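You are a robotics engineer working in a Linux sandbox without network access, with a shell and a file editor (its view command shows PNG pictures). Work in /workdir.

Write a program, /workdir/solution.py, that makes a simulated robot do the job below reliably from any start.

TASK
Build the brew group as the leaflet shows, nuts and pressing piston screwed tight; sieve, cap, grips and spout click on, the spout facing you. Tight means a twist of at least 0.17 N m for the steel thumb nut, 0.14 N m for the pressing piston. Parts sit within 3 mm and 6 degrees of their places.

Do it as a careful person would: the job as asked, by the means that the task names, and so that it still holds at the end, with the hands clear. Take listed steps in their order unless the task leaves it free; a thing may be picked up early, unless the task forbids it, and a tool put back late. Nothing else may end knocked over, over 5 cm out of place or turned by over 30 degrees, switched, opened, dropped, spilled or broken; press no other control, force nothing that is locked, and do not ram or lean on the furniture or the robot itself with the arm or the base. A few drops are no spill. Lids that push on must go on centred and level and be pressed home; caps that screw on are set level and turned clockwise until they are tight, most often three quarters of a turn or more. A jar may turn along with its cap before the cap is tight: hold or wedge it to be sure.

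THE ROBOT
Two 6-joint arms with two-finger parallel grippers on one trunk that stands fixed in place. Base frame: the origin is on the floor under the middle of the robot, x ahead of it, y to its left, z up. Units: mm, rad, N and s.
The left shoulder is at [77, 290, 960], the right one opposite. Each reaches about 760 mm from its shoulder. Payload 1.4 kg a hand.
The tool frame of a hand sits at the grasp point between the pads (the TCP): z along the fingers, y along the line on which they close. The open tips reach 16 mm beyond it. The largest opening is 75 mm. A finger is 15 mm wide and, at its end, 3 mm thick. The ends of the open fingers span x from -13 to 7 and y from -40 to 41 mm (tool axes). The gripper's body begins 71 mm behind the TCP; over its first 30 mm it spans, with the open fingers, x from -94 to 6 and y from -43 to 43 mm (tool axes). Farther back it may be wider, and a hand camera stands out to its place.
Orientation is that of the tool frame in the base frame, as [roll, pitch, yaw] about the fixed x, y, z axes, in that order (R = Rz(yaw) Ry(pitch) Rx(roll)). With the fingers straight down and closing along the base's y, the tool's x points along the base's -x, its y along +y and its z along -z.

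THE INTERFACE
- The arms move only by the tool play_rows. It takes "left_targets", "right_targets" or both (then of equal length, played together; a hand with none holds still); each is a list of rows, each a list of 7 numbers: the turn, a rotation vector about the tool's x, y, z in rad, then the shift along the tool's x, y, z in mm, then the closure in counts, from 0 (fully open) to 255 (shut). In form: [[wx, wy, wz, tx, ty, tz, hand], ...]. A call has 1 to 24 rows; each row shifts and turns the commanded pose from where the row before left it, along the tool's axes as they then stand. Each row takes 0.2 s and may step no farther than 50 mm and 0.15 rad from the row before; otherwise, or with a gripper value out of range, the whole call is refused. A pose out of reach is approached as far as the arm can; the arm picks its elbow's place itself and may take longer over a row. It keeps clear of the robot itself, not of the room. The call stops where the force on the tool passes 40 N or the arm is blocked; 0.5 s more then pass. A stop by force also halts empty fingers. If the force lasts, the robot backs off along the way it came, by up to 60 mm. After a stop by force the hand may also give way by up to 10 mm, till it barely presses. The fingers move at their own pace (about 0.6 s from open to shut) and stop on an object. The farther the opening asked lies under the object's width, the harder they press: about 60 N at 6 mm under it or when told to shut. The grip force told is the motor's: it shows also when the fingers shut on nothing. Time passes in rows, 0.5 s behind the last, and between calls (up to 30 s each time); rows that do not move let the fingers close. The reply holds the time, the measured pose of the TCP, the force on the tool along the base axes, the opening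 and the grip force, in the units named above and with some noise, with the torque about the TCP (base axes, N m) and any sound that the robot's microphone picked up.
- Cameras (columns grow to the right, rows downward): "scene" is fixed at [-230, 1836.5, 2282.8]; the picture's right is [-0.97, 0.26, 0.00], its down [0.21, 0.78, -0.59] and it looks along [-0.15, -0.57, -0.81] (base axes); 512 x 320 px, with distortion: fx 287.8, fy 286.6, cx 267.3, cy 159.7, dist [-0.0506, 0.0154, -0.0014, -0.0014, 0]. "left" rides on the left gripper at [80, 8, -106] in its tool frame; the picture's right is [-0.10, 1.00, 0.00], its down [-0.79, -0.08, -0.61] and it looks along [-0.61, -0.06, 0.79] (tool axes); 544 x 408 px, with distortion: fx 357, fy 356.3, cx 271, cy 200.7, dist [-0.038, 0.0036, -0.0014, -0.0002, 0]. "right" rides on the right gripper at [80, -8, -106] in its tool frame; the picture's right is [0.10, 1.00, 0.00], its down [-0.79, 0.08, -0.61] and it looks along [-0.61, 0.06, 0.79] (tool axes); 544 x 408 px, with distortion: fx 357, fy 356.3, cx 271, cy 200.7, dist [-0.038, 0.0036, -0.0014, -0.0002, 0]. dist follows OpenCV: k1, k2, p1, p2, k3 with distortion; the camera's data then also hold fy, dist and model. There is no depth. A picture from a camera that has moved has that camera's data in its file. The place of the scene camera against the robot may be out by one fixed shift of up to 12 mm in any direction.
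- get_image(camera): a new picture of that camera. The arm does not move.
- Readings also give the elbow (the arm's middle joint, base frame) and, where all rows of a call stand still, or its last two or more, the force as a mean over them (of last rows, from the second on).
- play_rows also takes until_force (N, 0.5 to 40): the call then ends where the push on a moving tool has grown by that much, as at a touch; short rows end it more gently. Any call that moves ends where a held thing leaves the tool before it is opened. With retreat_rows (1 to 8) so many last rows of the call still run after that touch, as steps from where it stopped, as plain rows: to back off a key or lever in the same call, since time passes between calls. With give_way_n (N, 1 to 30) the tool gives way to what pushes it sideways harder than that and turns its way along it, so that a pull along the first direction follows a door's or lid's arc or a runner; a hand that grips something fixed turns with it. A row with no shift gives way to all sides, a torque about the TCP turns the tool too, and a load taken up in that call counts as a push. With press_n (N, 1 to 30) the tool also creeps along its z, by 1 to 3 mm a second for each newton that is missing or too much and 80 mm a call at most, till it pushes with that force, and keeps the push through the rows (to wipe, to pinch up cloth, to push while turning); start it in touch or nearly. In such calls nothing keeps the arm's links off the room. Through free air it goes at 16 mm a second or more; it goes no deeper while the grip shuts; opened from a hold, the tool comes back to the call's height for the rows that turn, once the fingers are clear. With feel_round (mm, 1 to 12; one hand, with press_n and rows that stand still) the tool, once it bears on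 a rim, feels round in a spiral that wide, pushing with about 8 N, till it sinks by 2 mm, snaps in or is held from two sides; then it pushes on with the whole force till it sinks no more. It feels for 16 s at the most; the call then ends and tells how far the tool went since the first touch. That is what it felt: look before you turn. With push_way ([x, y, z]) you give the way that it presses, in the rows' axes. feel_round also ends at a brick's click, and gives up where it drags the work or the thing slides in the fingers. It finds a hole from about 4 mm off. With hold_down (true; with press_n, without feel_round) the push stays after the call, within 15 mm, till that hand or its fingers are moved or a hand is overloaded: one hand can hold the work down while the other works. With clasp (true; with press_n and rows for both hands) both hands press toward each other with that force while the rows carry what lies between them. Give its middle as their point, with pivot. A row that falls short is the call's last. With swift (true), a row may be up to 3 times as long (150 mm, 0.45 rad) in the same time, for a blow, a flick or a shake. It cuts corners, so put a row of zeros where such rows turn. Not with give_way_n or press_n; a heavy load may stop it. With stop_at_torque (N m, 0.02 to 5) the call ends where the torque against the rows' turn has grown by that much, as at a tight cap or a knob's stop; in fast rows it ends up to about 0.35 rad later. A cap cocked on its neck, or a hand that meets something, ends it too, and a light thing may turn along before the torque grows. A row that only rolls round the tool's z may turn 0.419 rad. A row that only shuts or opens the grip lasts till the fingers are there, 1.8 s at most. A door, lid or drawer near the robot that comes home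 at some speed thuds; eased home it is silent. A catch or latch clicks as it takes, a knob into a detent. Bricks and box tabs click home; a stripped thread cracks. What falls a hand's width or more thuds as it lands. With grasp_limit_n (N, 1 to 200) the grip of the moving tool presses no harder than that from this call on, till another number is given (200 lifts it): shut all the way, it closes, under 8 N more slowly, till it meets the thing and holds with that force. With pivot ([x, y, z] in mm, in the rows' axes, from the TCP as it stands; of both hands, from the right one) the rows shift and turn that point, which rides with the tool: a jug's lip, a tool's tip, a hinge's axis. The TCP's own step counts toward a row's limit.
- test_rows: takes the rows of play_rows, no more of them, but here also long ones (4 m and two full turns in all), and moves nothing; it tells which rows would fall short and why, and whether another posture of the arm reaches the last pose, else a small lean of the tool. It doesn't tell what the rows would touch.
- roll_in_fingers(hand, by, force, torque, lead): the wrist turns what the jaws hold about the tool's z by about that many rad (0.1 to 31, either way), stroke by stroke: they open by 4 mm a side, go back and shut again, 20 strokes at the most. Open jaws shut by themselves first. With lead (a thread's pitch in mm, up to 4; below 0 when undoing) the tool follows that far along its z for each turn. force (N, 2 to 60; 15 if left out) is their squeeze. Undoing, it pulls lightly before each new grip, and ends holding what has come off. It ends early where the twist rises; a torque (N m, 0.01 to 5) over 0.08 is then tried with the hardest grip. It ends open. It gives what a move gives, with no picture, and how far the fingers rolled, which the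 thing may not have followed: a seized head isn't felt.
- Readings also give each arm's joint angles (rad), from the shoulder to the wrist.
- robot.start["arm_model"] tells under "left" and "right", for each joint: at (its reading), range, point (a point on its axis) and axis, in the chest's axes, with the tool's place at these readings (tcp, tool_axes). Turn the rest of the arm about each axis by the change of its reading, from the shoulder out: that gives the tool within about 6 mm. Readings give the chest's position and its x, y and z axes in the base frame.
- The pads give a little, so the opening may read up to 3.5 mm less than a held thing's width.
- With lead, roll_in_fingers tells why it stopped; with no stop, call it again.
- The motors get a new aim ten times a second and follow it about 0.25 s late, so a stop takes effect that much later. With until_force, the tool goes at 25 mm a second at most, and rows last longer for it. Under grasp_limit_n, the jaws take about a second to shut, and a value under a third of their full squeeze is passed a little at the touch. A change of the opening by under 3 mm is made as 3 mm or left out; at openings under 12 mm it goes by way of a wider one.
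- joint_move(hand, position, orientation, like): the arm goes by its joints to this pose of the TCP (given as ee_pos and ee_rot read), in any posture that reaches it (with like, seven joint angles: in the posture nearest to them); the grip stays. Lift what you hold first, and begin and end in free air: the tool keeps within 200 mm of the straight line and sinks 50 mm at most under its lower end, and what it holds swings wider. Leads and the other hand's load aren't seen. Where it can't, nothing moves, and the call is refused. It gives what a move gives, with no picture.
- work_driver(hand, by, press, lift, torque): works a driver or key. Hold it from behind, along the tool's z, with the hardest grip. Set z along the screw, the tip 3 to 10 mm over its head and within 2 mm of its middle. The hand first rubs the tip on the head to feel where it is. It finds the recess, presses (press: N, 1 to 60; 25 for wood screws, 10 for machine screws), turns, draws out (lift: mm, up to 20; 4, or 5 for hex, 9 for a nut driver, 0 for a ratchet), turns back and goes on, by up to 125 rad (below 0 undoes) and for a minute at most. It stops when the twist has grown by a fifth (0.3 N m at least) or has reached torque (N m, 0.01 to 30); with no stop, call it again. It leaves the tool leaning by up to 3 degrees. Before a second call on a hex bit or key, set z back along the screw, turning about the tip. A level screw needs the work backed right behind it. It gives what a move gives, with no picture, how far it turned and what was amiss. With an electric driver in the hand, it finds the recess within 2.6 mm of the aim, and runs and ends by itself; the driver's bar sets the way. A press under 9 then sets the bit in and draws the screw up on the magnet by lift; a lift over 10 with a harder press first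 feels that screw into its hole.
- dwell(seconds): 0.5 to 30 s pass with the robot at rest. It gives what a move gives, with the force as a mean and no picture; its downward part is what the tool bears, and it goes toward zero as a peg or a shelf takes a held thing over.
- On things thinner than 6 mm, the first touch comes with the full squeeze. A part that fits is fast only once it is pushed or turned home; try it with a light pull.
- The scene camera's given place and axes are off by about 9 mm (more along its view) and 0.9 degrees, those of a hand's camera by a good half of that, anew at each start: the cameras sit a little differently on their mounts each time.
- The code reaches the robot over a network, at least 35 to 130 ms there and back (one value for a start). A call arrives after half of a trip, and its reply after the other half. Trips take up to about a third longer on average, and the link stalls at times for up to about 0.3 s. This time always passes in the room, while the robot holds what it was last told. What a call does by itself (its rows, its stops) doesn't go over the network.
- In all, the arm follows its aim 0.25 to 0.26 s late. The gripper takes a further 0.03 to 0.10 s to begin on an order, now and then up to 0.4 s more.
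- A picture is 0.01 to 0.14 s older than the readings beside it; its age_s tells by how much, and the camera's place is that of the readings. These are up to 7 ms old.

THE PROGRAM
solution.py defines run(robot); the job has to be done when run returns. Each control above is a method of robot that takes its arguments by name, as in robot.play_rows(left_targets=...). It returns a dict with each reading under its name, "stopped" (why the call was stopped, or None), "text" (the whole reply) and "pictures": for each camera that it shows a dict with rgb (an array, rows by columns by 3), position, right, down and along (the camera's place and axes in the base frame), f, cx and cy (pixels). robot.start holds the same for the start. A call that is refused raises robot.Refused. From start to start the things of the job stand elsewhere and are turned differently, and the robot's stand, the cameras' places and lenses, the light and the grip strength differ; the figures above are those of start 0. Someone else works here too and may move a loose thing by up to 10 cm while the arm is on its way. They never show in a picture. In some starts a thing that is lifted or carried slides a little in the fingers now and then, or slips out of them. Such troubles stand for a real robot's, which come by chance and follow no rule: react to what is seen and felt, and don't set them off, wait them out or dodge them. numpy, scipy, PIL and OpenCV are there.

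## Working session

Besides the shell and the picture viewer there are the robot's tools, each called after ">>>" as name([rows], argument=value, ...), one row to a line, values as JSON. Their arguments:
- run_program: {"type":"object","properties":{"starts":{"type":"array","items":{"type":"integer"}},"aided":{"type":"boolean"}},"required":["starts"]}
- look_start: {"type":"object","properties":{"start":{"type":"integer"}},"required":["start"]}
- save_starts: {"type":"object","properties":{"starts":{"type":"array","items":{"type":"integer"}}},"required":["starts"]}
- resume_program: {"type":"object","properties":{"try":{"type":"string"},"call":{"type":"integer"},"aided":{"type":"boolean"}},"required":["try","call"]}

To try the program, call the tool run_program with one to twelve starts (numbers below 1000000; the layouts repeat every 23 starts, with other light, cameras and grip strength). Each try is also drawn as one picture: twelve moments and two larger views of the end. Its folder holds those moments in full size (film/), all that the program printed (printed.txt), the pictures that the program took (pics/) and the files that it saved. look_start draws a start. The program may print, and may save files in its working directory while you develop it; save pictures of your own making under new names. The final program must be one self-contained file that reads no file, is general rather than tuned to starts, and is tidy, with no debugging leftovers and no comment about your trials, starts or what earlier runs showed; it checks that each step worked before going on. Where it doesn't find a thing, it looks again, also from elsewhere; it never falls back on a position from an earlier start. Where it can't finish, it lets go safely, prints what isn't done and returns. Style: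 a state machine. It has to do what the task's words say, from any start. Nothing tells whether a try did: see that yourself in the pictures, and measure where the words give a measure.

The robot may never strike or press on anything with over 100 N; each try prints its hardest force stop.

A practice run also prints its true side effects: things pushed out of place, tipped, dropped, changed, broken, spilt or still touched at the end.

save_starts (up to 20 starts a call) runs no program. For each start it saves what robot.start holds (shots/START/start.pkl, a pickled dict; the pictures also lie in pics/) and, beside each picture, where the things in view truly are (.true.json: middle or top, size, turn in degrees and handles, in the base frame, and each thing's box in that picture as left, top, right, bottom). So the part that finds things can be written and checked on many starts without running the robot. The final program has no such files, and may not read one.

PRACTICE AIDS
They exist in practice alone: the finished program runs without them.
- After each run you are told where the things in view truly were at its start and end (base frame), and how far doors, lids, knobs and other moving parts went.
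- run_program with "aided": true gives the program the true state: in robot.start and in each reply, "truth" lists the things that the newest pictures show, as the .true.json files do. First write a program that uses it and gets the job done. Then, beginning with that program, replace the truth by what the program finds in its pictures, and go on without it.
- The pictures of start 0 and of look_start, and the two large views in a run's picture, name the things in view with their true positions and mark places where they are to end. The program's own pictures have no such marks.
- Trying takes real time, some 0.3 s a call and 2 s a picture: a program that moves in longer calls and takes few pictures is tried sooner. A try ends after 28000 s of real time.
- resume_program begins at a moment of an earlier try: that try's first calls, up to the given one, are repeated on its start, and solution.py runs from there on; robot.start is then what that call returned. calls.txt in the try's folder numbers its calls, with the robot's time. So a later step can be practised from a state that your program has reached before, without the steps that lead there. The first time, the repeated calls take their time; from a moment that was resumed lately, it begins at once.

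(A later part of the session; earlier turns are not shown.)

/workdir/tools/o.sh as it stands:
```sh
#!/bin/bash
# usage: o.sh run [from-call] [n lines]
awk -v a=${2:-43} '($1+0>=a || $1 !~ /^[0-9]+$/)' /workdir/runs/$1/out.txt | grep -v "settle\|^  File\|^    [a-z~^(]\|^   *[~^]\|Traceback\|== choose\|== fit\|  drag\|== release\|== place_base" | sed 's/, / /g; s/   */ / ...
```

```bash
cd /workdir; cat src/f_arm.py src/c3_steps.py src/a_base.py
```

```text
# ---------------------------------------------------------------- one arm: where it truly is, and how to command it

STIFFNESS = np.array([80, 80, 80, 10, 10, 10]) * 1000.0  # N mm for each rad
FRICTION = np.array([5, 9, 7.5, 9, 9.2, 10.5]) / 1000  # how far a moving joint trails its command without a load
BACKLASH = np.array([3.1, 1.5, 0.2, 0.35, 1.6, 0.8]) / 1000
FLEX = np.array([0, 0.3, 0.7, 11.0, 15.0, 0]) / 1e6  # bend that the motors do not see, rad for each N mm
# An arm's errors: six joint offsets, the shift of its foot and the tilt of its foot.
ERROR_MEAN = np.array([0, 0.022, 0, 0, 0, 0, 0, 0, 1.2, 0, -0.017])
ERROR_SPREAD = np.array([0.01, 0.012, 0.015, 0.06, 0.03, 0.05, 4, 4, 5, 0.005, 0.01])
HAND_SET = shift(z=-0.7) @ turn(Y, -0.0042)  # how the hand truly sits on the wrist
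MID_REACH = np.array([0, 0.8, 1.3, 1.04, 0, 0])


def weight_torques(hand, q):
    T, places, axes = joint_frames(hand, q)
    points = np.array([places[1:3].mean(0), places[2:4].mean(0), places[3], places[4], apply(T, [-40, 0, -100])])
    borne = np.array([[14], [10], [4.5], [4], [7]]) * np.tri(5, 6, 1)
    return (borne * (np.cross(points[:, None] - places, -Z) * axes).sum(2)).sum(0)


def weight_bend(hand, q):
    """How much more than in mid-reach the arm's own weight bends its joints."""
    return FLEX * (weight_torques(hand, q) - [0, 9500, 5500, 400, 0, 0])


def foot(hand, errors):
    """Where an arm's foot stands, given that the arm was set up to read true in mid-reach."""
    tilt = pose(R=rot([*errors[9:11], 0]))
    read, true = forward(hand, [MID_REACH, MID_REACH + errors[:6]])[:, :3, 3]
    return pose(read - apply(tilt, true) + errors[6:9]) @ tilt


class Arm:
    def __init__(self, hand, reading):
        self.hand, self.mount, self.tint = hand, nominal_mount(hand), np.zeros(2)
        self.q = read_joints(hand, reading)
        self.aim, self.slack, self.bias = self.q.copy(), np.zeros(6), np.zeros(6)
        self.width, self.closure = reading[hand + "_gripper_width"], 0
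        self.held, self.in_hand = None, None
        self.calibrate(ERROR_MEAN)

    def calibrate(self, errors):
        self.errors, self.foot = errors, foot(self.hand, errors)

    def resistance(self, q):
        """How far the joints droop under their command, and how far they trail it as they move."""
        sag = weight_torques(self.hand, q) / STIFFNESS
        return 0.028 * sag + (self.pushing(q, -WEIGHT.get(self.held.kind, 0.1) * Z) if self.held else 0), FRICTION + 0.1 * abs(sag)

    @property
    def at_ease(self):
        """The aim that keeps the arm where it is, with no force."""
        return self.q - self.resistance(self.q)[0]

    def note(self, reading, aims):
        """Takes in a reading after the joints were sent along the aims."""
        q, moved = self.q, self.q + self.slack
        for aim in aims:
            droop, friction = self.resistance(aim)
            q = q.clip(aim + droop - friction, aim + droop + friction)
            moved = moved.clip(q - BACKLASH, q + BACKLASH)
            self.aim, self.slack = aim, moved - q
        self.q, self.width = read_joints(self.hand, reading), reading[self.hand + "_gripper_width"]

    @property
    def bent(self):
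        """The joint angles with their play and bend."""
        return self.q + self.slack + weight_bend(self.hand, self.q)

    @property
    def tool(self):
        return self.true_pose(self.bent)

    def true_pose(self, bent):
        return self.foot @ forward(self.hand, bent + self.errors[:6]) @ HAND_SET

    def pose_at(self, q):
        return self.true_pose(q + weight_bend(self.hand, q))

    def rough_joints(self, T):
        return inverse(self.hand, inv(self.foot) @ T @ inv(HAND_SET)) - self.errors[:6]

    def joints_for(self, T):
        q = self.rough_joints(T)
        return q - weight_bend(self.hand, q)

    def lead(self, path):
        """Aims that lie far enough ahead of a path for the joints to follow it against their friction and play."""
        aims, q, side = [], self.q + self.slack, ((self.aim - self.at_ease) / FRICTION).clip(-1, 1) / 2
        for target in path:
            moves, (droop, friction) = abs(target - q) > 0.0003, self.resistance(target)
            side, q = np.where(moves, np.sign(target - q), side), np.where(moves, target, q)
            aims.append(target + side * (friction + BACKLASH) - droop)
        return aims

    def driving(self, joints, steps):
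        """Aims that take some joints through steps from where they are, while friction holds the others."""
        aims = np.tile(self.at_ease, (len(steps), 1))
        aims[:, joints] = np.array(self.lead(self.q + self.slack + steps))[:, joints]
        return aims

    def trimming(self, steps):
        """Aims that bring the joints a small step further, always from the same side."""
        swings = np.outer([2.2, 2.2, -0.8, -0.8], self.resistance(self.q)[1])
        return self.at_ease + steps + self.slack - BACKLASH + self.bias + swings

    def pushing(self, q, force, point=None):
        """What to add to an aim so that the tool pushes with a force at a point."""
        J = jacobian(self.hand, q)
        torque = np.zeros(3) if point is None else np.cross(point - self.pose_at(q)[:3, 3], force)
        return J.T @ np.r_[force, torque] / STIFFNESS

    def rows(self, aims, closures):
        poses = forward(self.hand, np.array([self.aim, *aims]))
        return [[*step[3:], *step[:3], closure] for step, closure in zip(offset(poses[:-1], poses[1:]).tolist(), closures)]

    def shapes(self, width=None):
        """The gripper's solids with their poses in the tool frame."""
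        half = (self.width if width is None else width) / 2
        return [(FINGERS[self.hand, s], shift(y=s * half)) for s in (1, -1)] + [(PALM, np.eye(4)), (CAMERA_ARM, np.eye(4))]

    def balls(self, q):
        """Centres and radii of balls that cover the upper arm, the forearm, the wrist and the hand."""
        T, places, _ = joint_frames(self.hand, q + self.errors[:6])
        centres = np.r_[np.linspace(places[1], places[2], 5), np.linspace(places[2], places[3], 7)[1:], places[4:5],
                        apply(T, HAND_BALLS[:, :3])]
        return apply(self.foot, centres), np.r_[np.full(5, 60.0), np.full(5, 45.0), 55, 62, HAND_BALLS[:, 3]]


class Levers:
    """How three joints steer a point of the tool: some drive it along an axis, the others trim it sideways."""

    def __init__(self, arm, point, axis):
        J = jacobian(arm.hand, arm.q + arm.errors[:6])
        self.J = J = J[:3] + np.cross(J[3:].T, arm.tool[:3, :3] @ point).T

        def worth(joints):
            return abs(unit(J[:, joints[0]]) @ axis * np.linalg.det(unit(J[:, joints].T))) * (0.6 if 2 in joints else 1)

        drive, *trims = max([1, 3, 4], [1, 2, 4], [3, 1, 4], [2, 1, 4], key=worth)
        self.drives, self.trims = ([drive], trims) if axis[2] > 0.5 else ([3, 4], [1])
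        self.rate = self.steps(axis, self.drives)
        self.rate /= axis @ J @ self.rate

    def steps(self, way, joints=None):
        """The turns of the joints that best move the point along a way."""
        steps, joints = np.zeros(6), joints or self.drives + self.trims
        steps[joints] = np.linalg.pinv(self.J[:, joints]) @ way
        return steps

    def aside(self, way):
        """How far the driving joints alone would miss the end of a way."""
        return np.linalg.norm(way - self.J @ self.steps(way, self.drives))


def closure_for(width):
    return int(round(255 * (1 - np.clip(width, 0, WIDEST) / WIDEST)))


def stepped(hand, waypoints, length=40.0, angle=0.13):
    """The straight joint path through the waypoints, cut into steps no longer than given; the first is left out."""
    path = []
    for a, b in zip(waypoints, waypoints[1:]):
        poses = forward(hand, np.linspace(a, b, 9))
        far = np.linalg.norm(np.diff(poses[:, :3, 3], axis=0), axis=1).max() / length
        wide = np.linalg.norm(rotvec(poses[:-1, :3, :3].transpose(0, 2, 1) @ poses[1:, :3, :3]), axis=1).max() / angle
        path += list(np.linspace(a, b, int(8 * max(far, wide)) + 2)[1:])
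    return path


class Body:
    """The robot's two arms, and the calls that move them."""

    def __init__(self, robot):
        self.robot, self.reading = robot, robot.start
        self.arms = {hand: Arm(hand, robot.start) for hand in HANDS}
        self.snapped = False

    def other(self, arm):
        return self.arms[OTHER[arm.hand]]

    def rest(self, arm):
        """Makes the arm's command its present pose."""
        aim = arm.at_ease.clip(*JOINT_RANGE)
        T = forward(arm.hand, aim)
        with contextlib.suppress(self.robot.Refused):
            self.reading = self.robot.joint_move(hand=arm.hand, position=T[:3, 3].tolist(),
                                                 orientation=Rotation.from_matrix(T[:3, :3]).as_euler("xyz").tolist())
        arm.note(self.reading, [aim])

    def take_in(self, arm, reading, aims):
        trace_motion(arm, reading, aims)
        self.reading = reading
        self.snapped |= "snap" in reading["text"] or "click" in reading["text"]
        arm.note(reading, aims)
        self.other(arm).note(reading, [])
        trace_call(arm, reading)

    def play(self, arm, orders, width=None, **options):
        """Sends aims for the joints and widths for the fingers to an arm, in turn. Tells whether all were carried out."""
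        pace, rows, done = 3 if options.get("swift") else 1, [], True
        for order in orders if width is None else [width, *orders]:
            path = [rows[-1][0] if rows else arm.aim]
            if np.ndim(order):
                path = stepped(arm.hand, path + [order.clip(*JOINT_RANGE)], 49 * pace, 0.147 * pace)
            else:
                arm.closure = closure_for(order)
            rows += [(aim, arm.closure) for aim in path]
        while rows and done:
            (aims, closures), rows = zip(*rows[:24]), rows[24:]
            self.take_in(arm, self.robot.play_rows(**{arm.hand + "_targets": arm.rows(aims, closures)}, **options), aims)
            done = not self.reading["stopped"] and "out of reach" not in self.reading["text"]
        if not done:
            self.rest(arm)
        if arm.held and arm.width < 2.5:
            lost, arm.held = arm.held, None
            lost.T = arm.tool @ arm.in_hand
            raise Trouble("the %s slipped from the fingers" % lost.kind)
        return done

    def follow(self, arm, waypoints, length=40.0, width=None):
        """Moves along straight joint paths and eases into the last waypoint."""
        path = stepped(arm.hand, [arm.q + arm.slack, *waypoints], length, 0.125)
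        arm.bias = arm.bias.clip(-0.005, 0.005) if length > 20 else arm.bias
        before = path[-2] if len(path) > 1 else arm.q + arm.slack
        return self.play(arm, arm.lead(path[:-1] + [0.2 * before + 0.8 * path[-1], path[-1], path[-1]]), width)

    def line(self, arm, target, length=15.0, width=None):
        """Moves the tool in a straight line."""
        start = arm.tool
        twist = offset(start, target)
        count = int(np.linalg.norm(twist[:3]) / (0.95 * length)) + 1
        return self.follow(arm, [arm.joints_for(nudge(start, twist * k / count)) for k in range(1, count + 1)], length, width)

    def correct(self, arm, target):
        """Takes out most of a small error with all joints."""
        miss, ahead = arm.joints_for(target) - arm.q - arm.slack, arm.aim - arm.at_ease
        _, friction = arm.resistance(arm.q)
        lag = np.where(np.sign(miss) * ahead > 0.5 * friction, np.minimum(abs(ahead), 1.2 * friction), 0.85 * friction + BACKLASH)
        self.play(arm, [arm.at_ease + (abs(miss) > 0.0015) * (miss + np.sign(miss) * lag)])

    def settle(self, arm, target, point, axis=Z, within=0.5, short=(-1.0, 1.0), tries=8, span=15.0):
        """Brings a point of the tool over its target, short of it along an axis by so much. Gives the error left.

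        The joints land a little off at random, so a few are trimmed again and again while friction holds the rest.
        A wrong roll counts as much as it shifts what lies a span away from the point.
        """
        trims = []
        for attempt in range(tries + 1):
            levers, miss = Levers(arm, point, axis), apply(target, point) - apply(arm.tool, point)
            roll = -offset(arm.tool, target)[5]
            rolling = roll * np.eye(6)[5] * (span * abs(roll) > 0.6 * within)
            steps = rolling + levers.steps(miss - levers.J @ rolling)
            arm.bias[trims] = (arm.bias + 0.6 * steps - 0.3 * steps.clip(-0.005, 0.005))[trims].clip(-0.025, 0.025)
            ahead, error, hover = -miss @ axis, np.hypot(levers.aside(miss), span * roll), min(np.mean(short), 5.5)
            level, true = short[0] - 0.15 * attempt < ahead < short[1] + 0.15 * attempt, error < within * (1 + 0.15 * attempt)
            trace('     settle', error, ahead, levers.drives, steps * 1000)
            tilted = np.linalg.norm(offset(arm.tool, target)[3:5]) > 2.5 * DEG and attempt in (0, 1, 4)
            if attempt == tries or level and true and not tilted:
                return error
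            if (error > 5 or tilted) and ahead > -2:
                trims = []
                if attempt:
                    self.rest(arm)
                self.correct(arm, pose(max(hover, 2) * levers.J @ levers.rate) @ target)
                continue
            heights = np.interp(range(6), (1, 4), (5.5, hover))
            aims = arm.driving([] if level else levers.drives, steps + np.outer(heights, levers.rate))
            trims = [] if true else levers.trims + [5] * bool(rolling[5])
            aims[2:, trims] = arm.trimming(steps)[:, trims]
            self.play(arm, aims[2 * level:])

    def advance(self, arm, target, point, axis, depth):
        """Drives a point of the tool through its target, so deep against an axis, while friction holds the trimmed joints."""
        levers, miss = Levers(arm, point, axis), apply(target, point) - apply(arm.tool, point)
        steps = levers.steps(miss) + np.outer(np.interp(range(6), (0, 4), (min(-miss @ axis - 1, 3), -depth)), levers.rate)
        eased = arm.at_ease + steps[-1] * np.isin(range(6), levers.drives)
        self.play(arm, [*arm.driving(levers.drives, steps), eased])

    def push(self, arm, point, axis, force, stir=0.0):
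        """Pushes with a point of the tool against an axis, ever harder up to a force, while a sideways force goes round."""
        levers = Levers(arm, point, axis)
        rates = levers.steps(-axis) * np.linalg.norm(levers.J, axis=0)
        lag = np.sign(rates) * (abs(rates) > 0.25) * arm.resistance(arm.q)[1]
        efforts = np.r_[np.linspace(0.2, 0.4, 10 if stir else 1), 0.45, 0.6, 0.8, np.ones(7 if stir else 3), 0.7, 0.4, 0.15, 0]
        angles = np.arange(len(efforts)) * 0.9
        stirs = stir * np.interp(angles, (0, 9, 17, 20), (0.5, 1, 1.2, 0))
        forces = np.c_[stirs * np.cos(angles), stirs * np.sin(angles), -force * efforts] @ swing(Z, axis).T
        self.play(arm, [arm.at_ease + lag + arm.pushing(arm.q, force, apply(arm.tool, point)) for force in forces])

    def look(self, arm):
        return Shot(Picture(self.robot.get_image(camera=arm.hand)["pictures"][arm.hand]), arm)

    def grip(self, arm, width, force=200):
        """Opens the fingers to a width, or with a width of zero shuts them with a force."""
        return self.play(arm, [], width, grasp_limit_n=force)


# ---------------------------------------------------------------- the leaflet's steps

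class Step:
    """A part, its seat on the base, how deep it goes in, and how it is made fast.

    The fuss tells how much a tilted hand hinders the fitting. Some parts are still proud of their seats when let go.
    """

    def __init__(self, kind, seat, depth, fuss=1.0, press=0, proud=0.0, torque=0.0):
        self.kind, self.seat, self.depth, self.fuss = kind, seat, depth, fuss
        self.press, self.proud, self.torque = press, proud, torque
        self.askew = (1.2 if kind in ("cylinder", "side frame", "head plate") else 2.5) * DEG


STEPS = [
    Step("ejector piston", shift(z=15), 24.3),
    Step("locking pin", pose(PIN_HOLE + 30.2 * Y) @ turn(X, np.pi / 2), 29.5),
    Step("piston ring", shift(z=48.9), 11.1, fuss=3, proud=8.5),
    Step("sieve", shift(z=55.5), 4.5, press=22),
    Step("cylinder", shift(z=41), 98),
    *[Step("spring", shift(s * ROD_X, 0, 61), 78) for s in (1, -1)],
    *[Step("side frame", shift(s * FRAME_X, 0, 14.9), 22.2, fuss=2) for s in (1, -1)],
    Step("head plate", shift(z=120.8), 18.2),
    *[Step("thumb nut", shift(s * ROD_X, 0, 127.2), 11.8, fuss=3, proud=7.5, torque=0.17) for s in (-1, 1)],
    Step("pressing piston", shift(z=105.2), 24, fuss=3, proud=5, torque=0.14),
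    Step("plunger", shift(z=145.2), 19.6, fuss=0.5),
    Step("cap", shift(z=165.2), 10, fuss=2, press=22),
    Step("spout", shift(z=180.1), 8.9, fuss=2, press=22),
    *[Step("grip", shift(s * TAB_X, 0, 127.2), 7.5, fuss=3, press=22) for s in (-1, 1)],
]
HOSTS = {"piston ring": "ejector piston", "sieve": "ejector piston", "pressing piston": "head plate",
         "plunger": "pressing piston", "cap": "plunger", "spout": "cap", "grip": "head plate"}
LIFT = 45.0  # how far the hand comes straight down on a part, and lifts it
LET_GO = 3.5  # how far each finger opens to let go at a seat


"""Builds the brew group with two soft arms and their hand cameras.

Every thing has a geometric model that is fitted to the edges in the pictures. The same fits calibrate
the arms, find the loose parts, tell how a part sits in the fingers and check it once it is placed.
Lengths are in mm, angles in rad, poses are 4 x 4 matrices in the robot's base frame.
"""
import collections
import contextlib
import copy
import functools
import heapq
import itertools
import operator

import cv2
import numpy as np
from scipy.optimize import least_squares, linprog
from scipy.spatial import ConvexHull, cKDTree
from scipy.spatial.transform import Rotation

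DEG = np.pi / 180
X, Y, Z = np.eye(3)
RANDOM = np.random.default_rng(0)
inv = np.linalg.inv
first = operator.itemgetter(0)


class Trouble(Exception):
    """A step did not go as planned."""


# ---------------------------------------------------------------- poses

def unit(v):
    v = np.asarray(v, float)
    return v / (np.linalg.norm(v, axis=-1, keepdims=True) + 1e-12)


def wrap(angle, period=2 * np.pi):
    return (angle + period / 2) % period - period / 2


def rot(vector):
    return cv2.Rodrigues(np.asarray(vector, float))[0]


def rotvec(R):
    return Rotation.from_matrix(R[..., :3, :3]).as_rotvec()


def pose(p=(0, 0, 0), R=None):
    T = np.eye(4)
    T[:3, 3] = p
    if R is not None:
        T[:3, :3] = R
    return T


def shift(x=0.0, y=0.0, z=0.0):
    return pose((x, y, z))


def turn(axis, angle):
    return pose(R=rot(np.asarray(axis) * angle))


def apply(T, points):
    return np.asarray(points) @ T[:3, :3].T + T[:3, 3]


def nudge(T, twist):
    """T moved by a shift and a turn along its own axes."""
    return T @ pose(twist[:3], rot(twist[3:]))


def offset(A, B):
    """The twist that nudges A to B, for single poses or stacks of them."""
    D = inv(A) @ B
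    return np.concatenate([D[..., :3, 3], rotvec(D)], -1)


def standing(x, y, z, yaw=0.0):
    return pose((x, y, z), rot(Z * yaw))


def yaw_of(T):
    return np.arctan2(T[1, 0], T[0, 0])


def angle_between(a, b):
    return np.arccos(np.clip(unit(a) @ unit(b), -1, 1))


def swing(a, b):
    """The smallest rotation that takes direction a to direction b."""
    axis = np.cross(a, b)
    if np.linalg.norm(axis) < 1e-9:
        axis = np.cross(a, X if abs(unit(a)[0]) < 0.9 else Y)
    return rot(unit(axis) * angle_between(a, b))
```

```bash
cd /workdir; cat /tmp/v3.py; ls runs | tail -24; cat tools/s.py | head -40; cat tools/p.sh
```

```text
exec(open('/workdir/tools/events.py').read())
VERBOSE=0
for st in map(int,sys.argv[1:]):
    arms,shots,truth,B=calibrated(st); w=Worker.__new__(Worker); w.bench=Bench(B[:2],*colour_plan(shots,'table'),[]); w.built={}; w.base=None; t0=time.time()
    w.base=Thing('base',w.find_base(shots)); w.bench.things=[w.base]; DEV.truth=[dict(t,name=k) for k,t in truth]; o=[]
    def trace_thing(kind,score,T):
        c=[t for t in DEV.truth if KIND.get(t['name'],t['name'])==kind]
        e,t=min(((99 if T is None else np.linalg.norm(Thing(kind,T).middle-t['centre']),t) for t in c),key=first)
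        if score<.42 or e>4.5: o.append(f'{kind} {score:.2f} e{e:.0f} L{0 if T is None else lean_of(kind,T)/DEG:.0f}/{t["tilt"]}')
    w.find_parts(shots,STEPS); print(st,f'{time.time()-t0:.0f}s',o,flush=True)
025_start13
025_start16
025_start4
025_start5
025_start7
026_start10
026_start16
026_start4
026_start5
027_start10
027_start12
027_start16
027_start4
027_start5
028_start10
028_start11
028_start12
028_start13
028_start14
028_start15
028_start17
028_start18
028_start19
028_start6
import sys,re,glob
AB=dict(survey='S',search='SEARCH',clear_way='cw',place_base='b',fetch='f',present='p',insert='i',release='',check='',regrip='RG',screw='s',recover='REC',choose='',done='',finish='FIN')
for f in sorted(glob.glob(f'/workdir/runs/{sys.argv[1]}*/out.txt'),key=lambda f:int(f.split('start')[-1].split('/')[0])):
    out=[]; cur=None; last=''; pe=0; tr=[]
    for l in open(f):
        m=re.match(r'\s*(\d+) == (\w+) (.*?) ?cpu',l)
        if m:
            if pe: out.append(str(pe)); pe=0
            if cur is None: out.append(f' {m[3].split()[-1][:4] if "piston" not in m[3] or "ring" in m[3] else m[3][:4]}@{m[1]}:' if m[3] else ' '); cur=1
            out.append(AB.get(m[2],m[2].upper())); last=l
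            if m[2]=='done': cur=None
        elif ' peck ' in l: pe+=1
        elif 'SKIP' in l: out.append('SKIP'); cur=None
        elif 'Trouble' in l or 'Error' in l or l.startswith('The '): tr.append(l.strip()[:70])
    print(f.split('/')[-2][4:],''.join(out),pe or '','|',' '.join(last.split('cpu')[-1].split()[:3]),tr[:5])
#!/bin/bash
# p.sh run lo hi [extra grep -v]
/workdir/tools/o.sh $1 $2 2000 | awk -v b=$3 '$1+0<=b && $1 ~ /^[0-9]+$/' | grep -v "haul\|== done\|== check\|== present\|== insert\|${4:-XXX}" | sed 's/scores \[.*\( [-0-9.]*\)\] hand/sc\1 hand/; s/shift.*mine/mine/; s/ z \[.*//; s/cpu.*//; s/stopped in row.*\[//' | cut -c1-150
```

```bash
cd /workdir; python3 tools/s.py 028 | cut -c1-420; grep -n "locking pin" runs/028_start6/out.txt | head -20
```

```text
start6  ejec@0:Scwbbbbbfpi1 pin@139:ffpi6pi5 ring@248:cwbbbbbfpi1 siev@319:fpi2 cyli@349:fpi1 spri@377:fpi1 spri@405:fpi2 fram@437:fpi2 fram@467:fpi1 plat@490:fpi1 nut@520:fpi1ss nut@610:fpi2sss pres@726:fpi3s plun@795:ff  | 215 wall 4174 []
start10  ejec@0:Scwcwbbbbfpi3 pin@153:fpi1 ring@185:cwbbbbbbfpi1RG siev@284:fpi2 cyli@322:fpi1 spri@350:fpi1 spri@380:fpi1 fram@402:fpi3 fram@446:fpi3 plat@480:fpi1 nut@508:fpRECfpi1ss nut@634:fpi6pi6pi1ss pres@834:f  | 199 wall 4178 ['Trouble: the thumb nut slipped from the fingers.']
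start11  ejec@0:Scwcwcwcwcw  | 99 wall 857 []
start12  ejec@0:Scwcwcwbbbbfpi3 pin@177:ffpi1 ring@218:cwbbbbbfpi3 siev@297:fpi1 cyli@322:fpi1 spri@353:fpi3 spri@386:fpRECfpi1 fram@435:fpi3 fram@470:fpi3 plat@500:fpi1RGi nut@549:fpi6pi2ss nut@682:fpRECfpi1ss pres@813:SEARCHfp  | 216 wall 4194 ['Trouble: the spring slipped from the fingers.', 'Trouble: the thumb nut is not seen over its seat.']
start13  ejec@0:Scwcwbbbbbfpi6 pin@185:fRECSKIP ring@191:cwbbbbbfpRECfSEARCHSEARCHSEARCH  | 188 wall 1577 ['Trouble: the locking pin cannot be picked up.', 'Trouble: the piston ring slipped from the fingers.']
start14  ejec@0:Scwbbbbbfpi3 pin@157:fpi6pi1 ring@224:cwbbbbfpi1 siev@278:fpi1 cyli@302:fpi1 spri@329:fpi1 spri@353:fpi1 fram@377:fpi6 fram@432:fpi3 plat@469:fpi1RGi nut@516:fpi1ss nut@611:fRECfpi3ss pres@751:fpi3s plun@812:fpi2 cap@849:fpi 1 | 203 wall 4177 ['Trouble: the thumb nut slipped from the fingers.']
start15  ejec@0:Scwcwbbbbbbbfpi3 pin@181:ffpi2 ring@233:cwbbbbbbRECRECREC  | 164 wall 1521 ['Trouble: the base was not found.', 'Trouble: the base was not found.', 'Trouble: the base was not found.']
start17  ejec@0:Scwcwbbffpi2 pin@145:fpi1 ring@177:cwbbbbbfpi1RGRECSEARCHSEARCHSEARCH  | 153 wall 1545 ['Trouble: the left arm was held up.']
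start18  ejec@0:Scwcwbbbbfpi3 pin@153:ffpi1 ring@196:cwbbbbfpi2RGRECRGRECRGREC  | 110 wall 1376 ['Trouble: the left arm was held up.', 'Trouble: the left arm was held up.', 'Trouble: the left arm was held up.']
start19  ejec@0:Scwcwcwbbbbbfpi2 pin@178:fpi1 ring@208:cwbbbbbbbbbbRECRECREC  | 177 wall 1573 ['Trouble: the base was not found.', 'Trouble: the left arm was held up.', 'Trouble: the left arm was held up.']
11:  42   found locking pin 0.73 [518.0, 555.0, 755.0] yaw 109 lean 90 off [0.5, 2.8, -0.3] true yaw 107.0 tilt 0
29:  69   found locking pin 0.68 [518.0, 555.0, 755.0] yaw 108 lean 90 off [0.3, 3.5, -0.3] true yaw 107.0 tilt 0
87: 139 == choose locking pin cpu 106 wall 869 pics 40 t 357 rss 344
88: 139 == fetch locking pin cpu 106 wall 869 pics 40 t 357 rss 344
89: 144   found locking pin 0.5 [557.0, 568.0, 755.0] yaw -72 lean 90 off [38.7, 15.8, -0.3] true yaw 107.0 tilt 0
90: 147   found locking pin 0.7 [518.0, 555.0, 755.0] yaw 108 lean 90 off [0.0, 3.4, -0.3] true yaw 107.0 tilt 0
91: 149   found locking pin 0.71 [518.0, 555.0, 755.0] yaw 107 lean 90 off [0.1, 3.4, -0.3] true yaw 107.0 tilt 0
93: 152   take locking pin left 0.73 [-0.5, -0.6, 2.1]
97: 162 == fetch locking pin cpu 118 wall 981 pics 45 t 421 rss 344
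98: 168   found locking pin 0.74 [397.0, -95.0, 755.0] yaw -18 lean 90 off [2.3, -0.0, -0.1] true yaw -19.0 tilt 0
100: 170   take locking pin right 0.84 [-0.7, -0.24, -0.02]
103: 174 == present locking pin cpu 119 wall 1017 pics 48 t 446 rss 344
105: 180 == insert locking pin cpu 120 wall 1043 pics 50 t 460 rss 344
150: 214 == present locking pin cpu 121 wall 1178 pics 50 t 539 rss 344
152: 218 == insert locking pin cpu 121 wall 1188 pics 52 t 543 rss 344
189: 244 == release locking pin cpu 122 wall 1291 pics 52 t 603 rss 344
190: 246 == check locking pin cpu 122 wall 1296 pics 52 t 606 rss 344
191: 248   misfit locking pin 0.71 [-0.1, 1.3, 0.6, 1.9, 0.4, 0.1] mine [6.1, -13.6, 26.6] true [6.1, -12.5, 28.0] tilt 2 z [760.0, 775.0]
192: 248 == done locking pin cpu 122 wall 1299 pics 54 t 606 rss 344
```

```bash
cd /workdir; sed -n 100,191p runs/028_start6/out.txt | cut -c1-170
```

```text
 170   take locking pin right 0.84 [-0.7, -0.24, -0.02]
 172      settle 0.4 0.71 [1] [0.0, 2.4, 0.0, 0.2, 2.2, 0.0]
 173   shut 12.2 13.9 0.4 [0.54, 0.67, 0.47, -0.15, -0.03, 0.02]
 174 == present locking pin cpu 119 wall 1017 pics 48 t 446 rss 344
 180   scores [0.61, 0.33, 0.59] hand [0.06, -0.29, -0.55, -0.18, -0.06, -0.02] shift [[-0.1, 0.1, -1.2], [0.7, -0.0, -1.4]] mine [4.5, -46.0, 28.3] true [4.0, -45.8, 29.
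 180 == insert locking pin cpu 120 wall 1043 pics 50 t 460 rss 344
 180      settle 4.0 3.5 [3, 4] [0.0, 10.4, 0.0, -11.4, -22.4, 0.0]
 181      settle 2.6 5.3 [3, 4] [0.0, -6.7, 0.0, -12.3, -24.9, 0.0]
 182      settle 2.5 5.6 [3, 4] [0.0, -6.7, 0.0, -12.7, -27.3, 0.0]
 183      settle 2.2 5.8 [3, 4] [0.0, -5.8, 0.0, -8.3, -31.3, 0.0]
 184      settle 1.3 4.5 [3, 4] [0.0, -3.5, 0.0, -1.4, -28.0, 0.0]
 185      settle 2.7 3.9 [3, 4] [0.0, -7.0, 0.0, -1.3, -21.9, 0.0]
 186      settle 2.8 2.2 [3, 4] [0.0, -7.3, 0.0, 4.6, -13.7, 0.0]
 187      settle 0.71 1.7 [3, 4] [0.0, 1.9, 0.0, 2.7, -14.3, 0.0]
 187   over 0.71 [0.0, 0.0] [2.4, 0.5, 1.7, -1.1, -0.1, -0.0]
 188   peck [2.1, 1.0, 2.0, -1.3, -0.1, 0.2]
 189   stir [0.6, 5.2, -1.8, -1.8, 0.3, 0.1]
 189      settle 5.0 -1.8 [3, 4] [0.0, -13.3, 0.0, 19.2, 8.2, 0.0]
 190      settle 0.7 4.0 [3, 4] [0.0, -1.8, 0.0, -6.2, -22.2, 0.0]
 191      settle 1.8 3.6 [3, 4] [0.0, -4.5, 0.0, -3.2, -20.3, 0.0]
 192      settle 0.12 3.6 [3, 4] [0.0, -0.1, 0.0, -3.5, -21.8, 0.0]
 192   over 0.12 [-0.24, 0.14] [1.1, 3.1, 3.6, 0.1, -0.3, 0.4]
 193   peck [2.5, -0.2, -0.5, -1.4, 0.2, 0.1]
 194   stir [4.3, 2.1, -1.7, -1.7, 0.2, -0.0]
 194      settle 3.0 -1.7 [3, 4] [0.0, -8.1, 0.0, 26.2, 0.5, 0.0]
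 195      settle 1.1 5.3 [3, 4] [0.0, 2.8, 0.0, -13.4, -28.8, 0.0]
 196      settle 2.3 4.3 [3, 4] [0.0, -6.0, 0.0, -0.5, -25.4, 0.0]
 197      settle 4.8 0.72 [3, 4] [0.0, 12.4, 0.0, 18.6, -21.3, 0.0]
 198      settle 1.5 6.1 [3, 4] [0.0, -3.7, 0.0, -12.4, -31.6, -38.4]
 199      settle 0.61 4.8 [3, 4] [0.0, 1.5, 0.0, 15.0, -40.7, 0.0]
 199   over 0.61 [0.11, -0.45] [7.5, 2.7, 4.8, 0.5, 1.2, 0.5]
 200   peck [6.2, -7.0, -0.5, -1.4, 1.8, 0.9]
 201   stir [8.5, -6.0, -1.9, -1.6, 1.9, 0.9]
 201      settle 3.8 -1.9 [3, 4] [0.0, 9.7, 0.0, 25.7, -6.3, 0.0]
 202      settle 2.3 6.3 [3, 4] [0.0, 5.9, 0.0, -15.2, -36.4, 0.0]
 204      settle 0.5 9.5 [3, 4] [0.0, 1.2, 0.0, -48.5, -36.1, 0.0]
 204   over 0.5 [0.52, 0.28] [-6.7, 7.1, 9.5, 0.4, 0.2, 1.8]
 205   peck [2.8, 1.3, 2.2, -1.8, 0.5, -0.4]
 206   stir [0.4, 2.9, -2.1, -2.1, 1.0, -0.5]
 206      settle 3.4 -2.1 [3, 4] [0.0, -9.2, 0.0, 21.5, 6.6, 0.0]
 207      settle 1.8 4.9 [3, 4] [0.0, 4.8, 0.0, -13.9, -27.2, 0.0]
 208      settle 0.55 5.1 [3, 4] [0.0, -1.4, 0.0, -3.7, -31.2, 0.0]
 208   over 0.55 [-1.9, 0.1] [0.0, 5.0, 5.1, 0.2, 0.2, 0.2]
 209   peck [1.7, -0.7, -0.3, -1.8, 0.8, -0.2]
 210   stir [4.6, -1.2, -1.5, -2.4, 0.8, -0.9]
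 210      settle 0.43 -1.5 [3, 4] [0.0, -1.0, 0.0, 21.9, -1.7, 0.0]
 211      settle 0.14 6.5 [3, 4] [0.0, 0.2, 0.0, -23.4, -30.6, 0.0]
 211   over 0.14 [-0.08, -0.35] [-2.4, 4.8, 6.5, -0.2, 0.2, 1.0]
 212   peck [1.9, -0.7, -0.8, -2.3, 0.7, -0.2]
 213   stir [1.8, 1.4, -1.1, -2.6, 0.7, -0.0]
 214 == present locking pin cpu 121 wall 1178 pics 50 t 539 rss 344
 218   scores [0.57, 0.34, 0.61] hand [-0.6, -1.6, -0.3, -1.7, 0.6, 0.0] shift [[-0.6, 0.5, -1.1], [0.7, -0.1, -1.3]] mine [6.3, -47.4, 26.7] true [6.2, -47.6, 27.0] tilt
 218 == insert locking pin cpu 121 wall 1188 pics 52 t 543 rss 344
 218      settle 4.1 4.9 [3, 4] [0.0, 10.8, 0.0, -23.1, -25.4, 0.0]
 219      settle 2.4 6.0 [3, 4] [0.0, 6.2, 0.0, -29.5, -26.5, 0.0]
 220      settle 1.7 5.7 [3, 4] [0.0, -4.4, 0.0, -25.1, -22.0, 0.0]
 221      settle 0.15 7.6 [3, 4] [0.0, -0.4, 0.0, -28.0, -35.7, 0.0]
 221   over 0.15 [0.0, -0.0] [-2.9, 6.5, 7.6, -1.9, 0.7, 0.8]
 222   peck [-1.3, 2.4, 2.0, -3.8, 1.1, 0.3]
 223   stir [-2.0, 3.8, -2.3, -4.3, 1.6, -0.2]
 223      settle 4.3 -2.3 [3, 4] [0.0, -11.7, 0.0, 7.3, 18.3, 0.0]
 224      settle 2.4 5.5 [3, 4] [0.0, 6.2, 0.0, -12.4, -33.0, 0.0]
 225      settle 0.92 6.4 [3, 4] [0.0, -2.4, 0.0, -11.7, -35.4, 0.0]
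 226      settle 0.56 6.8 [3, 4] [0.0, -1.4, 0.0, -11.1, -39.2, 0.0]
 226   over 0.56 [0.42, 0.16] [1.5, 6.5, 6.8, -2.1, 0.6, -0.9]
 227   peck [0.9, 1.8, 0.2, -4.3, 1.4, -1.0]
 228   stir [1.8, 3.6, -0.3, -4.8, 1.4, -1.4]
 228      settle 3.0 -0.29 [3, 4] [0.0, -8.2, 0.0, 11.4, -0.1, 33.5]
 229      settle 1.5 4.7 [3, 4] [0.0, -3.8, 0.0, -3.1, -27.7, 0.0]
 230      settle 1.5 6.9 [3, 4] [0.0, -3.9, 0.0, -7.3, -39.9, 0.0]
 231      settle 0.49 6.2 [3, 4] [0.0, -1.3, 0.0, -6.6, -37.0, 0.0]
 231   over 0.49 [0.72, -0.14] [2.7, 5.4, 6.2, -0.8, -0.2, -0.8]
 232   peck [-1.8, 4.6, 2.1, -2.5, 0.4, -0.0]
 233   stir [-3.1, 3.8, -1.4, -2.8, 0.8, -0.2]
 233      settle 3.9 -1.4 [3, 4] [0.0, -10.3, 0.0, -1.2, 15.8, 0.0]
 234      settle 2.9 3.3 [3, 4] [0.0, 7.6, 0.0, -4.4, -23.3, 0.0]
 235      settle 2.1 4.5 [3, 4] [0.0, 5.5, 0.0, -6.9, -28.8, 0.0]
 236      settle 0.51 6.9 [3, 4] [0.0, -1.3, 0.0, -21.5, -33.1, 0.0]
 236   over 0.51 [0.64, -0.02] [-1.2, 6.1, 6.9, -0.8, -0.1, 0.1]
 237   peck [0.5, 3.3, 0.2, -2.9, 0.5, -0.6]
 238   stir [1.8, 2.8, -0.2, -3.4, 0.5, -0.9]
 238      settle 2.0 -0.17 [3, 4] [0.0, -5.3, 0.0, 11.3, -2.6, 0.0]
 239      settle 1.2 8.9 [3, 4] [0.0, 3.2, 0.0, -19.1, -49.8, 0.0]
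 240      settle 1.1 10.0 [3, 4] [0.0, 2.8, 0.0, -16.4, -58.4, 0.0]
 241      settle 0.07 9.4 [3, 4] [0.0, 0.0, 0.0, -14.0, -54.1, 0.0]
 241   over 0.07 [0.11, 0.42] [2.3, 7.7, 9.4, -0.6, -0.5, -0.1]
 242   peck [0.5, 1.4, 1.5, -3.3, 0.4, 0.2]
 243   stir [-0.3, -2.4, -12.2, -5.2, 1.7, -1.1]
 244   slid [-0.6, -1.2, -0.2, 0.0, -0.1, 0.8]
 244 == release locking pin cpu 122 wall 1291 pics 52 t 603 rss 344
 246 == check locking pin cpu 122 wall 1296 pics 52 t 606 rss 344
 248   misfit locking pin 0.71 [-0.1, 1.3, 0.6, 1.9, 0.4, 0.1] mine [6.1, -13.6, 26.6] true [6.1, -12.5, 28.0] tilt 2 z [760.0, 775.0]
```

```bash
cd /workdir; cat src/c2_parts.py src/c1_gripper.py
```

```text
# ---------------------------------------------------------------- the things' shapes
# Each stands on its origin as it does in the brew group; the label and the spout face -y.

TABLE = 740.0
BOARD_TOP = TABLE + 8
BOARD_HALF = np.array([145.0, 135.0])
ROD_X, ROD_TOP, FRAME_X, TAB_X = 40.0, 139.2, 56.2, 67.1
PIN_HOLE = np.array([6.0, -13.1, 26.3])


def base_solid():
    pieces = [box((-92, 92), (-62, 62), (0, 10.2)), box((-65.9, 65.9), (-32.15, 32.15), (10.2, 13.1)),
              box((-13.1, 13.1), (-13.1, 13.1), (13.1, 39.3))]
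    for s in (1, -1):
        pieces += [rod(7.45, 13.1, 39.9, shift(s * ROD_X)),
                   Turned([(0, 39.9), (3.95, 39.9), (3.95, ROD_TOP - 2), (2.5, ROD_TOP), (0, ROD_TOP)], shift(s * ROD_X))]
        for t in (1, -1):
            walls = ((50, 62.6, 26.75, 29.4), (50, 52.7, 17.1, 26.75), (59.9, 62.6, 17.1, 26.75))
            pieces += [box((s * x0, s * x1), (t * y0, t * y1), (13.1, 36)) for x0, x1, y0, y1 in walls]
    label = drawn([(-85.5, -59, 10.2), (-6.9, -59, 10.2), (-6.9, -45.7, 10.2), (-85.5, -45.7, 10.2)], Z, 2)
    solid = Solid(pieces, [label, mouth(39.3 * Z, Z, 6.2), mouth(PIN_HOLE, -Y, 2.6), mouth(PIN_HOLE * [1, -1, 1], Y, 2.6)], 2)
    return solid.without_foot()


def cylinder_solid():
    pieces = [Turned([(19.8, 0), (23.55, 0), (23.55, 38.6), (26, 38.6), (26, 43.1), (25.2, 43.9), (22.8, 43.9), (19.8, 40.8)])]
    for s in (1, -1):
        pieces += [tube(4.65, 7.95, 0, 19.6, shift(s * ROD_X)), box((s * 22, s * 34), (-2, 2), (0, 19.6))]
    return Solid(pieces)


def plate_solid():
    pieces = [box((-76, 76), (-28, 28), (1.1, 6.4)), box((-73, 73), (-25, 25), (0, 1.1)), tube(19.9, 22.6, -0.01, 8.4)]
    for s in (1, -1):
        pieces += [box((-58, 58), (s * 25.4, s * 28), (6.4, 10.3)), box((s * TAB_X - 3, s * TAB_X + 3), (-8, 8), (6.4, 13.9))]
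    solid = Solid(pieces, [mouth([s * ROD_X, 0, 6.4], Z, 4.7) for s in (1, -1)], 1.6).without_foot()
    solid.cloud = solid.cloud[np.hypot(solid.cloud[:, 0], solid.cloud[:, 1]) > 19.5]
    return solid


def grip_solid():
    head = Hull([(s * x, t * y, z) for s in (1, -1) for t in (1, -1)
                 for x, y, z in ((6.9, 14.9, 8.6), (6.9, 14.9, 13.4), (5.7, 13.7, 14.6))])
    slot = drawn([(-3.2, -8.5, 0), (3.2, -8.5, 0), (3.2, 8.5, 0), (-3.2, 8.5, 0)], -Z, 1.0)
    return Solid([box((-7, 7), (-15, 15), (0, 8)), head], [slot])


PLANK = Solid([box(*np.c_[-BOARD_HALF, BOARD_HALF], (0, 8))], spacing=4.0, grain=40.0)
HOLDERS = {
    "parts board": Solid(
        [tube(6.5, 12.5, 8, 29.7, shift(-105, -95)), box((-81, -73), (-43, -27), (8, 12.6))]
        + [box((-122, -110), (y - 1.5, y + 1.5), (8, 11)) for y in (-43.3, -26.7)]
        + [box((-109.2, -100.8), (y - 20.3, y + 20.3), (8, 15.2)) for y in (30, 100)]
        + [rod(13.4, 8, 18.3, shift(-105, y)) for y in (30, 100)]
        + [rod(4, 8, 28, shift(-15, y)) for y in (25, 85)]
        + [box((72, 108), (y - 3, y + 3), (8, 30)) for y in (-76.5, -63.5, 13.5, 26.5)]),
    "fittings board": Solid([tube(6.5, 12.5, 8, 16.7, shift(-60, 100)), rod(3.5, 8, 15.4, shift(-65, -25))]
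                            + [box((75, 128), (y - 4, y + 4), (8, 15.7)) for y in (-20, 90)]),
}
RACKED = {"piston ring": [shift(-105, 30, 15)], "sieve": [shift(-105, 100, 15)],
          "spring": [shift(-15, y, 8) for y in (25, 85)], "side frame": [standing(90, y, 8, np.pi / 2) for y in (-70, 20)]}
SOLIDS = {
    "base": base_solid(),
    **{kind: Solid(PLANK.pieces + holders.pieces, spacing=3.5, grain=40.0) for kind, holders in HOLDERS.items()},
    "ejector piston": Solid([Turned([
        (0, 0), (4.9, 0), (5.85, 1), (5.85, 7.7), (2.65, 7.7), (2.65, 17.9), (5.85, 17.9), (5.85, 29.3), (18.8, 29.3),
        (18.8, 33.9), (14.75, 33.9), (14.75, 43.5), (13.3, 45), (0, 45)])]),
    "locking pin": Solid([Turned([
        (0, 0), (1.3, 0), (2.3, 1.2), (2.3, 30.2), (4.4, 30.2), (4.4, 41), (6.95, 41), (6.95, 59.2), (6, 60.2),
        (0, 60.2)])]),
    "piston ring": Solid([Turned([
        (16.2, 0), (18.5, 0), (19.5, 1), (19.5, 5), (18.5, 6), (16.2, 6), (15.3, 5), (15.3, 1)])]),
    "sieve": Solid([Turned([(0, 4.5), (15.2, 4.5), (15.2, 0), (18.9, 0), (18.9, 6), (18, 6.9), (0, 6.9)])]),
    "cylinder": cylinder_solid(),
    "spring": Solid([tube(4.9, 6.7, 0, 58)]),
    "side frame": Solid([box((-2.9, 2.9), (-25.9, 25.9), (0, 105.8))], spacing=1.6),
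    "head plate": plate_solid(),
    "thumb nut": Solid([Turned([(4.25, 0), (8, 0), (8, 4.5), (12.3, 4.5), (12.3, 14.1), (11.5, 14.9), (4.25, 14.9)])]),
    "pressing piston": Solid([Turned([
        (0, 0), (18.1, 0), (19.1, 1), (19.1, 26), (23, 26), (23, 29.3), (13.6, 29.3), (13.6, 39.5), (13.9, 39.8),
        (13.9, 59.6), (6.35, 59.6), (6.35, 40), (0, 40)])]),
    "plunger": Solid([Turned([(0, 0), (4.7, 0), (5.9, 1.2), (5.9, 28.7), (4.6, 30), (0, 30)])]),
    "cap": Solid([Turned([
        (0, 10), (6.2, 10), (6.2, 1.5), (7.5, 0), (11.95, 0), (11.95, 13.8), (10.5, 14.9), (3.9, 14.9), (3.9, 22.8),
        (2.9, 23.8), (0, 23.8)])]),
    "spout": Solid([Turned([(0, 9), (4.3, 9), (4.3, 0), (7.9, 0), (7.9, 17.5), (6.4, 19), (0, 19)]),
                    Turned([(0, 5), (4, 5), (4, 31.1), (3.2, 31.9), (0, 31.9)], shift(z=14.1) @ turn(X, np.pi / 2))]),
    "grip": grip_solid(),
}
PAINT = {"base": ("light", "dark"), "head plate": ("dark",), "cylinder": ("brown",), "side frame": ("light", "dark"),
         "pressing piston": ("light",), "ejector piston": ("light",), "sieve": ("light",), "spring": ("light",),
         "locking pin": ("green",), "piston ring": ("orange",), "thumb nut": ("light",), "cap": ("blue",),
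         "grip": ("red",), "spout": ("dark",), "plunger": ("brass",), "parts board": ("wood",), "fittings board": ("wood",)}
WEIGHT = {"side frame": 0.9, "head plate": 0.7, "cylinder": 0.4, "pressing piston": 0.6, "thumb nut": 0.3}
TWOFOLD = ("cylinder", "side frame", "head plate", "grip")
NOT_ROUND = TWOFOLD + ("base", "spout")
EITHER_WAY_UP = ("piston ring", "spring", "plunger", "side frame")


def symmetries(kind, steps=24):
    """The turns about its own axis after which a part looks the same."""
    count = 2 if kind in TWOFOLD else 1 if kind in NOT_ROUND else steps
    return np.array([turn(Z, 2 * np.pi * k / count) for k in range(count)])


@functools.cache
def centre_of_mass(kind):
    solid = SOLIDS[kind]
    inner = np.random.default_rng(0).uniform(solid.middle - solid.half, solid.middle + solid.half, (6000, 3))
    return np.mean([apply(S, inner[solid.holds(inner)].mean(0)) for S in symmetries(kind)], 0)


def falls_back(kind, rest, tipped):
    """Whether a part that is tipped out of a rest sinks all the way back into it."""
    ups = unit(np.linspace(rest[2, :3], tipped[2, :3], 8))
    return (np.diff(((centre_of_mass(kind) - SOLIDS[kind].extremes) @ ups.T).max(0)) > 0).all()


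@functools.cache
def rests(kind):
    """The ways a thing can lie on a level floor with its middle over the origin; upright comes first."""
    solid, centre, ups = SOLIDS[kind], centre_of_mass(kind), [Z]
    planes = ConvexHull(solid.extremes - centre).equations
    feet = -planes[:, :3] * planes[:, 3:]
    planes = planes[(feet @ planes[:, :3].T + planes[:, 3]).max(1) < 0.002]
    for up in -planes[np.argsort(-planes[:, 3]), :3] if kind != "base" else ():
        same = symmetries(kind, 72)[:, :3, :3] @ up
        if kind in EITHER_WAY_UP:
            same = np.r_[same, same * [1, -1, -1]]
        if (same @ np.transpose(ups)).max() < np.cos(20 * DEG):
            ups.append(up)
    poses = [pose(R=swing(up, Z)) @ pose(-solid.middle) for up in ups]
    return [shift(z=-apply(T, solid.extremes)[:, 2].min()) @ T for T in poses]


class Thing:
    def __init__(self, kind, T):
        self.kind, self.solid, self.T = kind, SOLIDS[kind], T

    @property
    def middle(self):
        return apply(self.T, self.solid.middle)

    @property
    def cloud(self):
        return apply(self.T, self.solid.cloud)

    def shown(self, weight=1.0):
        return Shown(self.solid, [Link(self.T)], weight)


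# ---------------------------------------------------------------- the gripper's shape (tool frame)

HANDS = ("left", "right")
SIDE = {"left": 1, "right": -1}
OTHER = {"left": "right", "right": "left"}
WIDEST = 75.0
TIP = 15.3
PAD = shift(z=10)
FINGER_LEVELS = (  # z, back x, front x, inner y, outer y; y counts from the face of the tip
    (TIP, -5.75, 6.5, 0.0, 2.73), (-11.4, -30.9, 6.3, 1.0, 7.53), (-42.0, -56.0, 6.05, 2.3, 20.4),
    (-54.2, -94.0, 5.95, 2.8, 25.55), (-61.9, -94.0, 5.9, 3.1, 24.75))


def finger_solid(hand, side):
    """One finger with its slide, as it stands when the gripper is shut."""
    slices = [[(x, side * y, level[0]) for x in level[1:3] for y in level[3:]] for level in FINGER_LEVELS]
    slide = box((-44, 6) if side == SIDE[hand] else (-94, -44), (-35.5 * side, 24 * side), (-78, -62.5))
    return Solid([Hull(a + b) for a, b in zip(slices, slices[1:])] + [slide], spacing=2.5, grain=4.0)


def nominal_mount(hand):
    s = SIDE[hand]
    axes = np.c_[[-0.098 * s, 0.995, 0], [-0.787, -0.0775 * s, -0.612], [-0.609, -0.06 * s, 0.791]]
    return pose([79.5, 7.8 * s, -106.5], Rotation.from_matrix(axes).as_matrix())


def finger_outline(hand, width):
    """Points and tangents along the fingers' outline as the hand's own camera sees it."""
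    outer = [np.array([front, y, z]) for z, _, front, _, y in FINGER_LEVELS]
    back = np.array([(-5.75, -0.07, TIP), (-27.15, 0.85, -7), (-41.73, 1.62, -26), (-55.95, 2.28, -42)])
    lip, root = np.array([6.5, -0.07, TIP]), outer[4]
    both = [(outer[0], outer[1], 14), (outer[1], outer[3], 30), (lip, outer[0], 2), (lip, back[0], 6),
            (back[0], back[1], 16), (back[1], back[2], 14)]
    with_slide = [((5.9, -15, -63.07), (5.9, -28, -63.07), 14), ((3, -35.4, -65), (3, -35.4, -70), 5)]
    plain = [(outer[3], root, 6), (back[2], back[3], 10), (root, root - 14 * X, 12), (root - 19 * Y, root - 3 * Y, 12)]
    rows = []
    for side in (1, -1):
        for a, b, count in both + (with_slide if side == SIDE[hand] else plain):
            way = np.subtract(b, a)
            rows += [np.array([a + (0.08 + 0.84 * s) * way + width / 2 * Y, unit(way)]) * [1, side, 1]
                     for s in spread(count, 1)]
    return np.array(rows).transpose(1, 0, 2)


FINGERS = {(hand, side): finger_solid(hand, side) for hand in HANDS for side in (1, -1)}
PALM = Solid([box((-87, -1), (-48, 48), (-92, -74)), rod(31, -205, -92, shift(-44))], spacing=6.0, grain=9.0)
CAMERA_ARM = Solid([box((-14, 80), (-12, 12), (-124, -110)), box((70, 108), (-22, 22), (-136, -98))], spacing=6.0, grain=9.0)
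HAND_BALLS = np.array([(-44, 0, -125, 45), (-44, 0, -75, 72), (-12, 0, -15, 48), (88, 0, -117, 35), (35, 0, -117, 25)], float)
```

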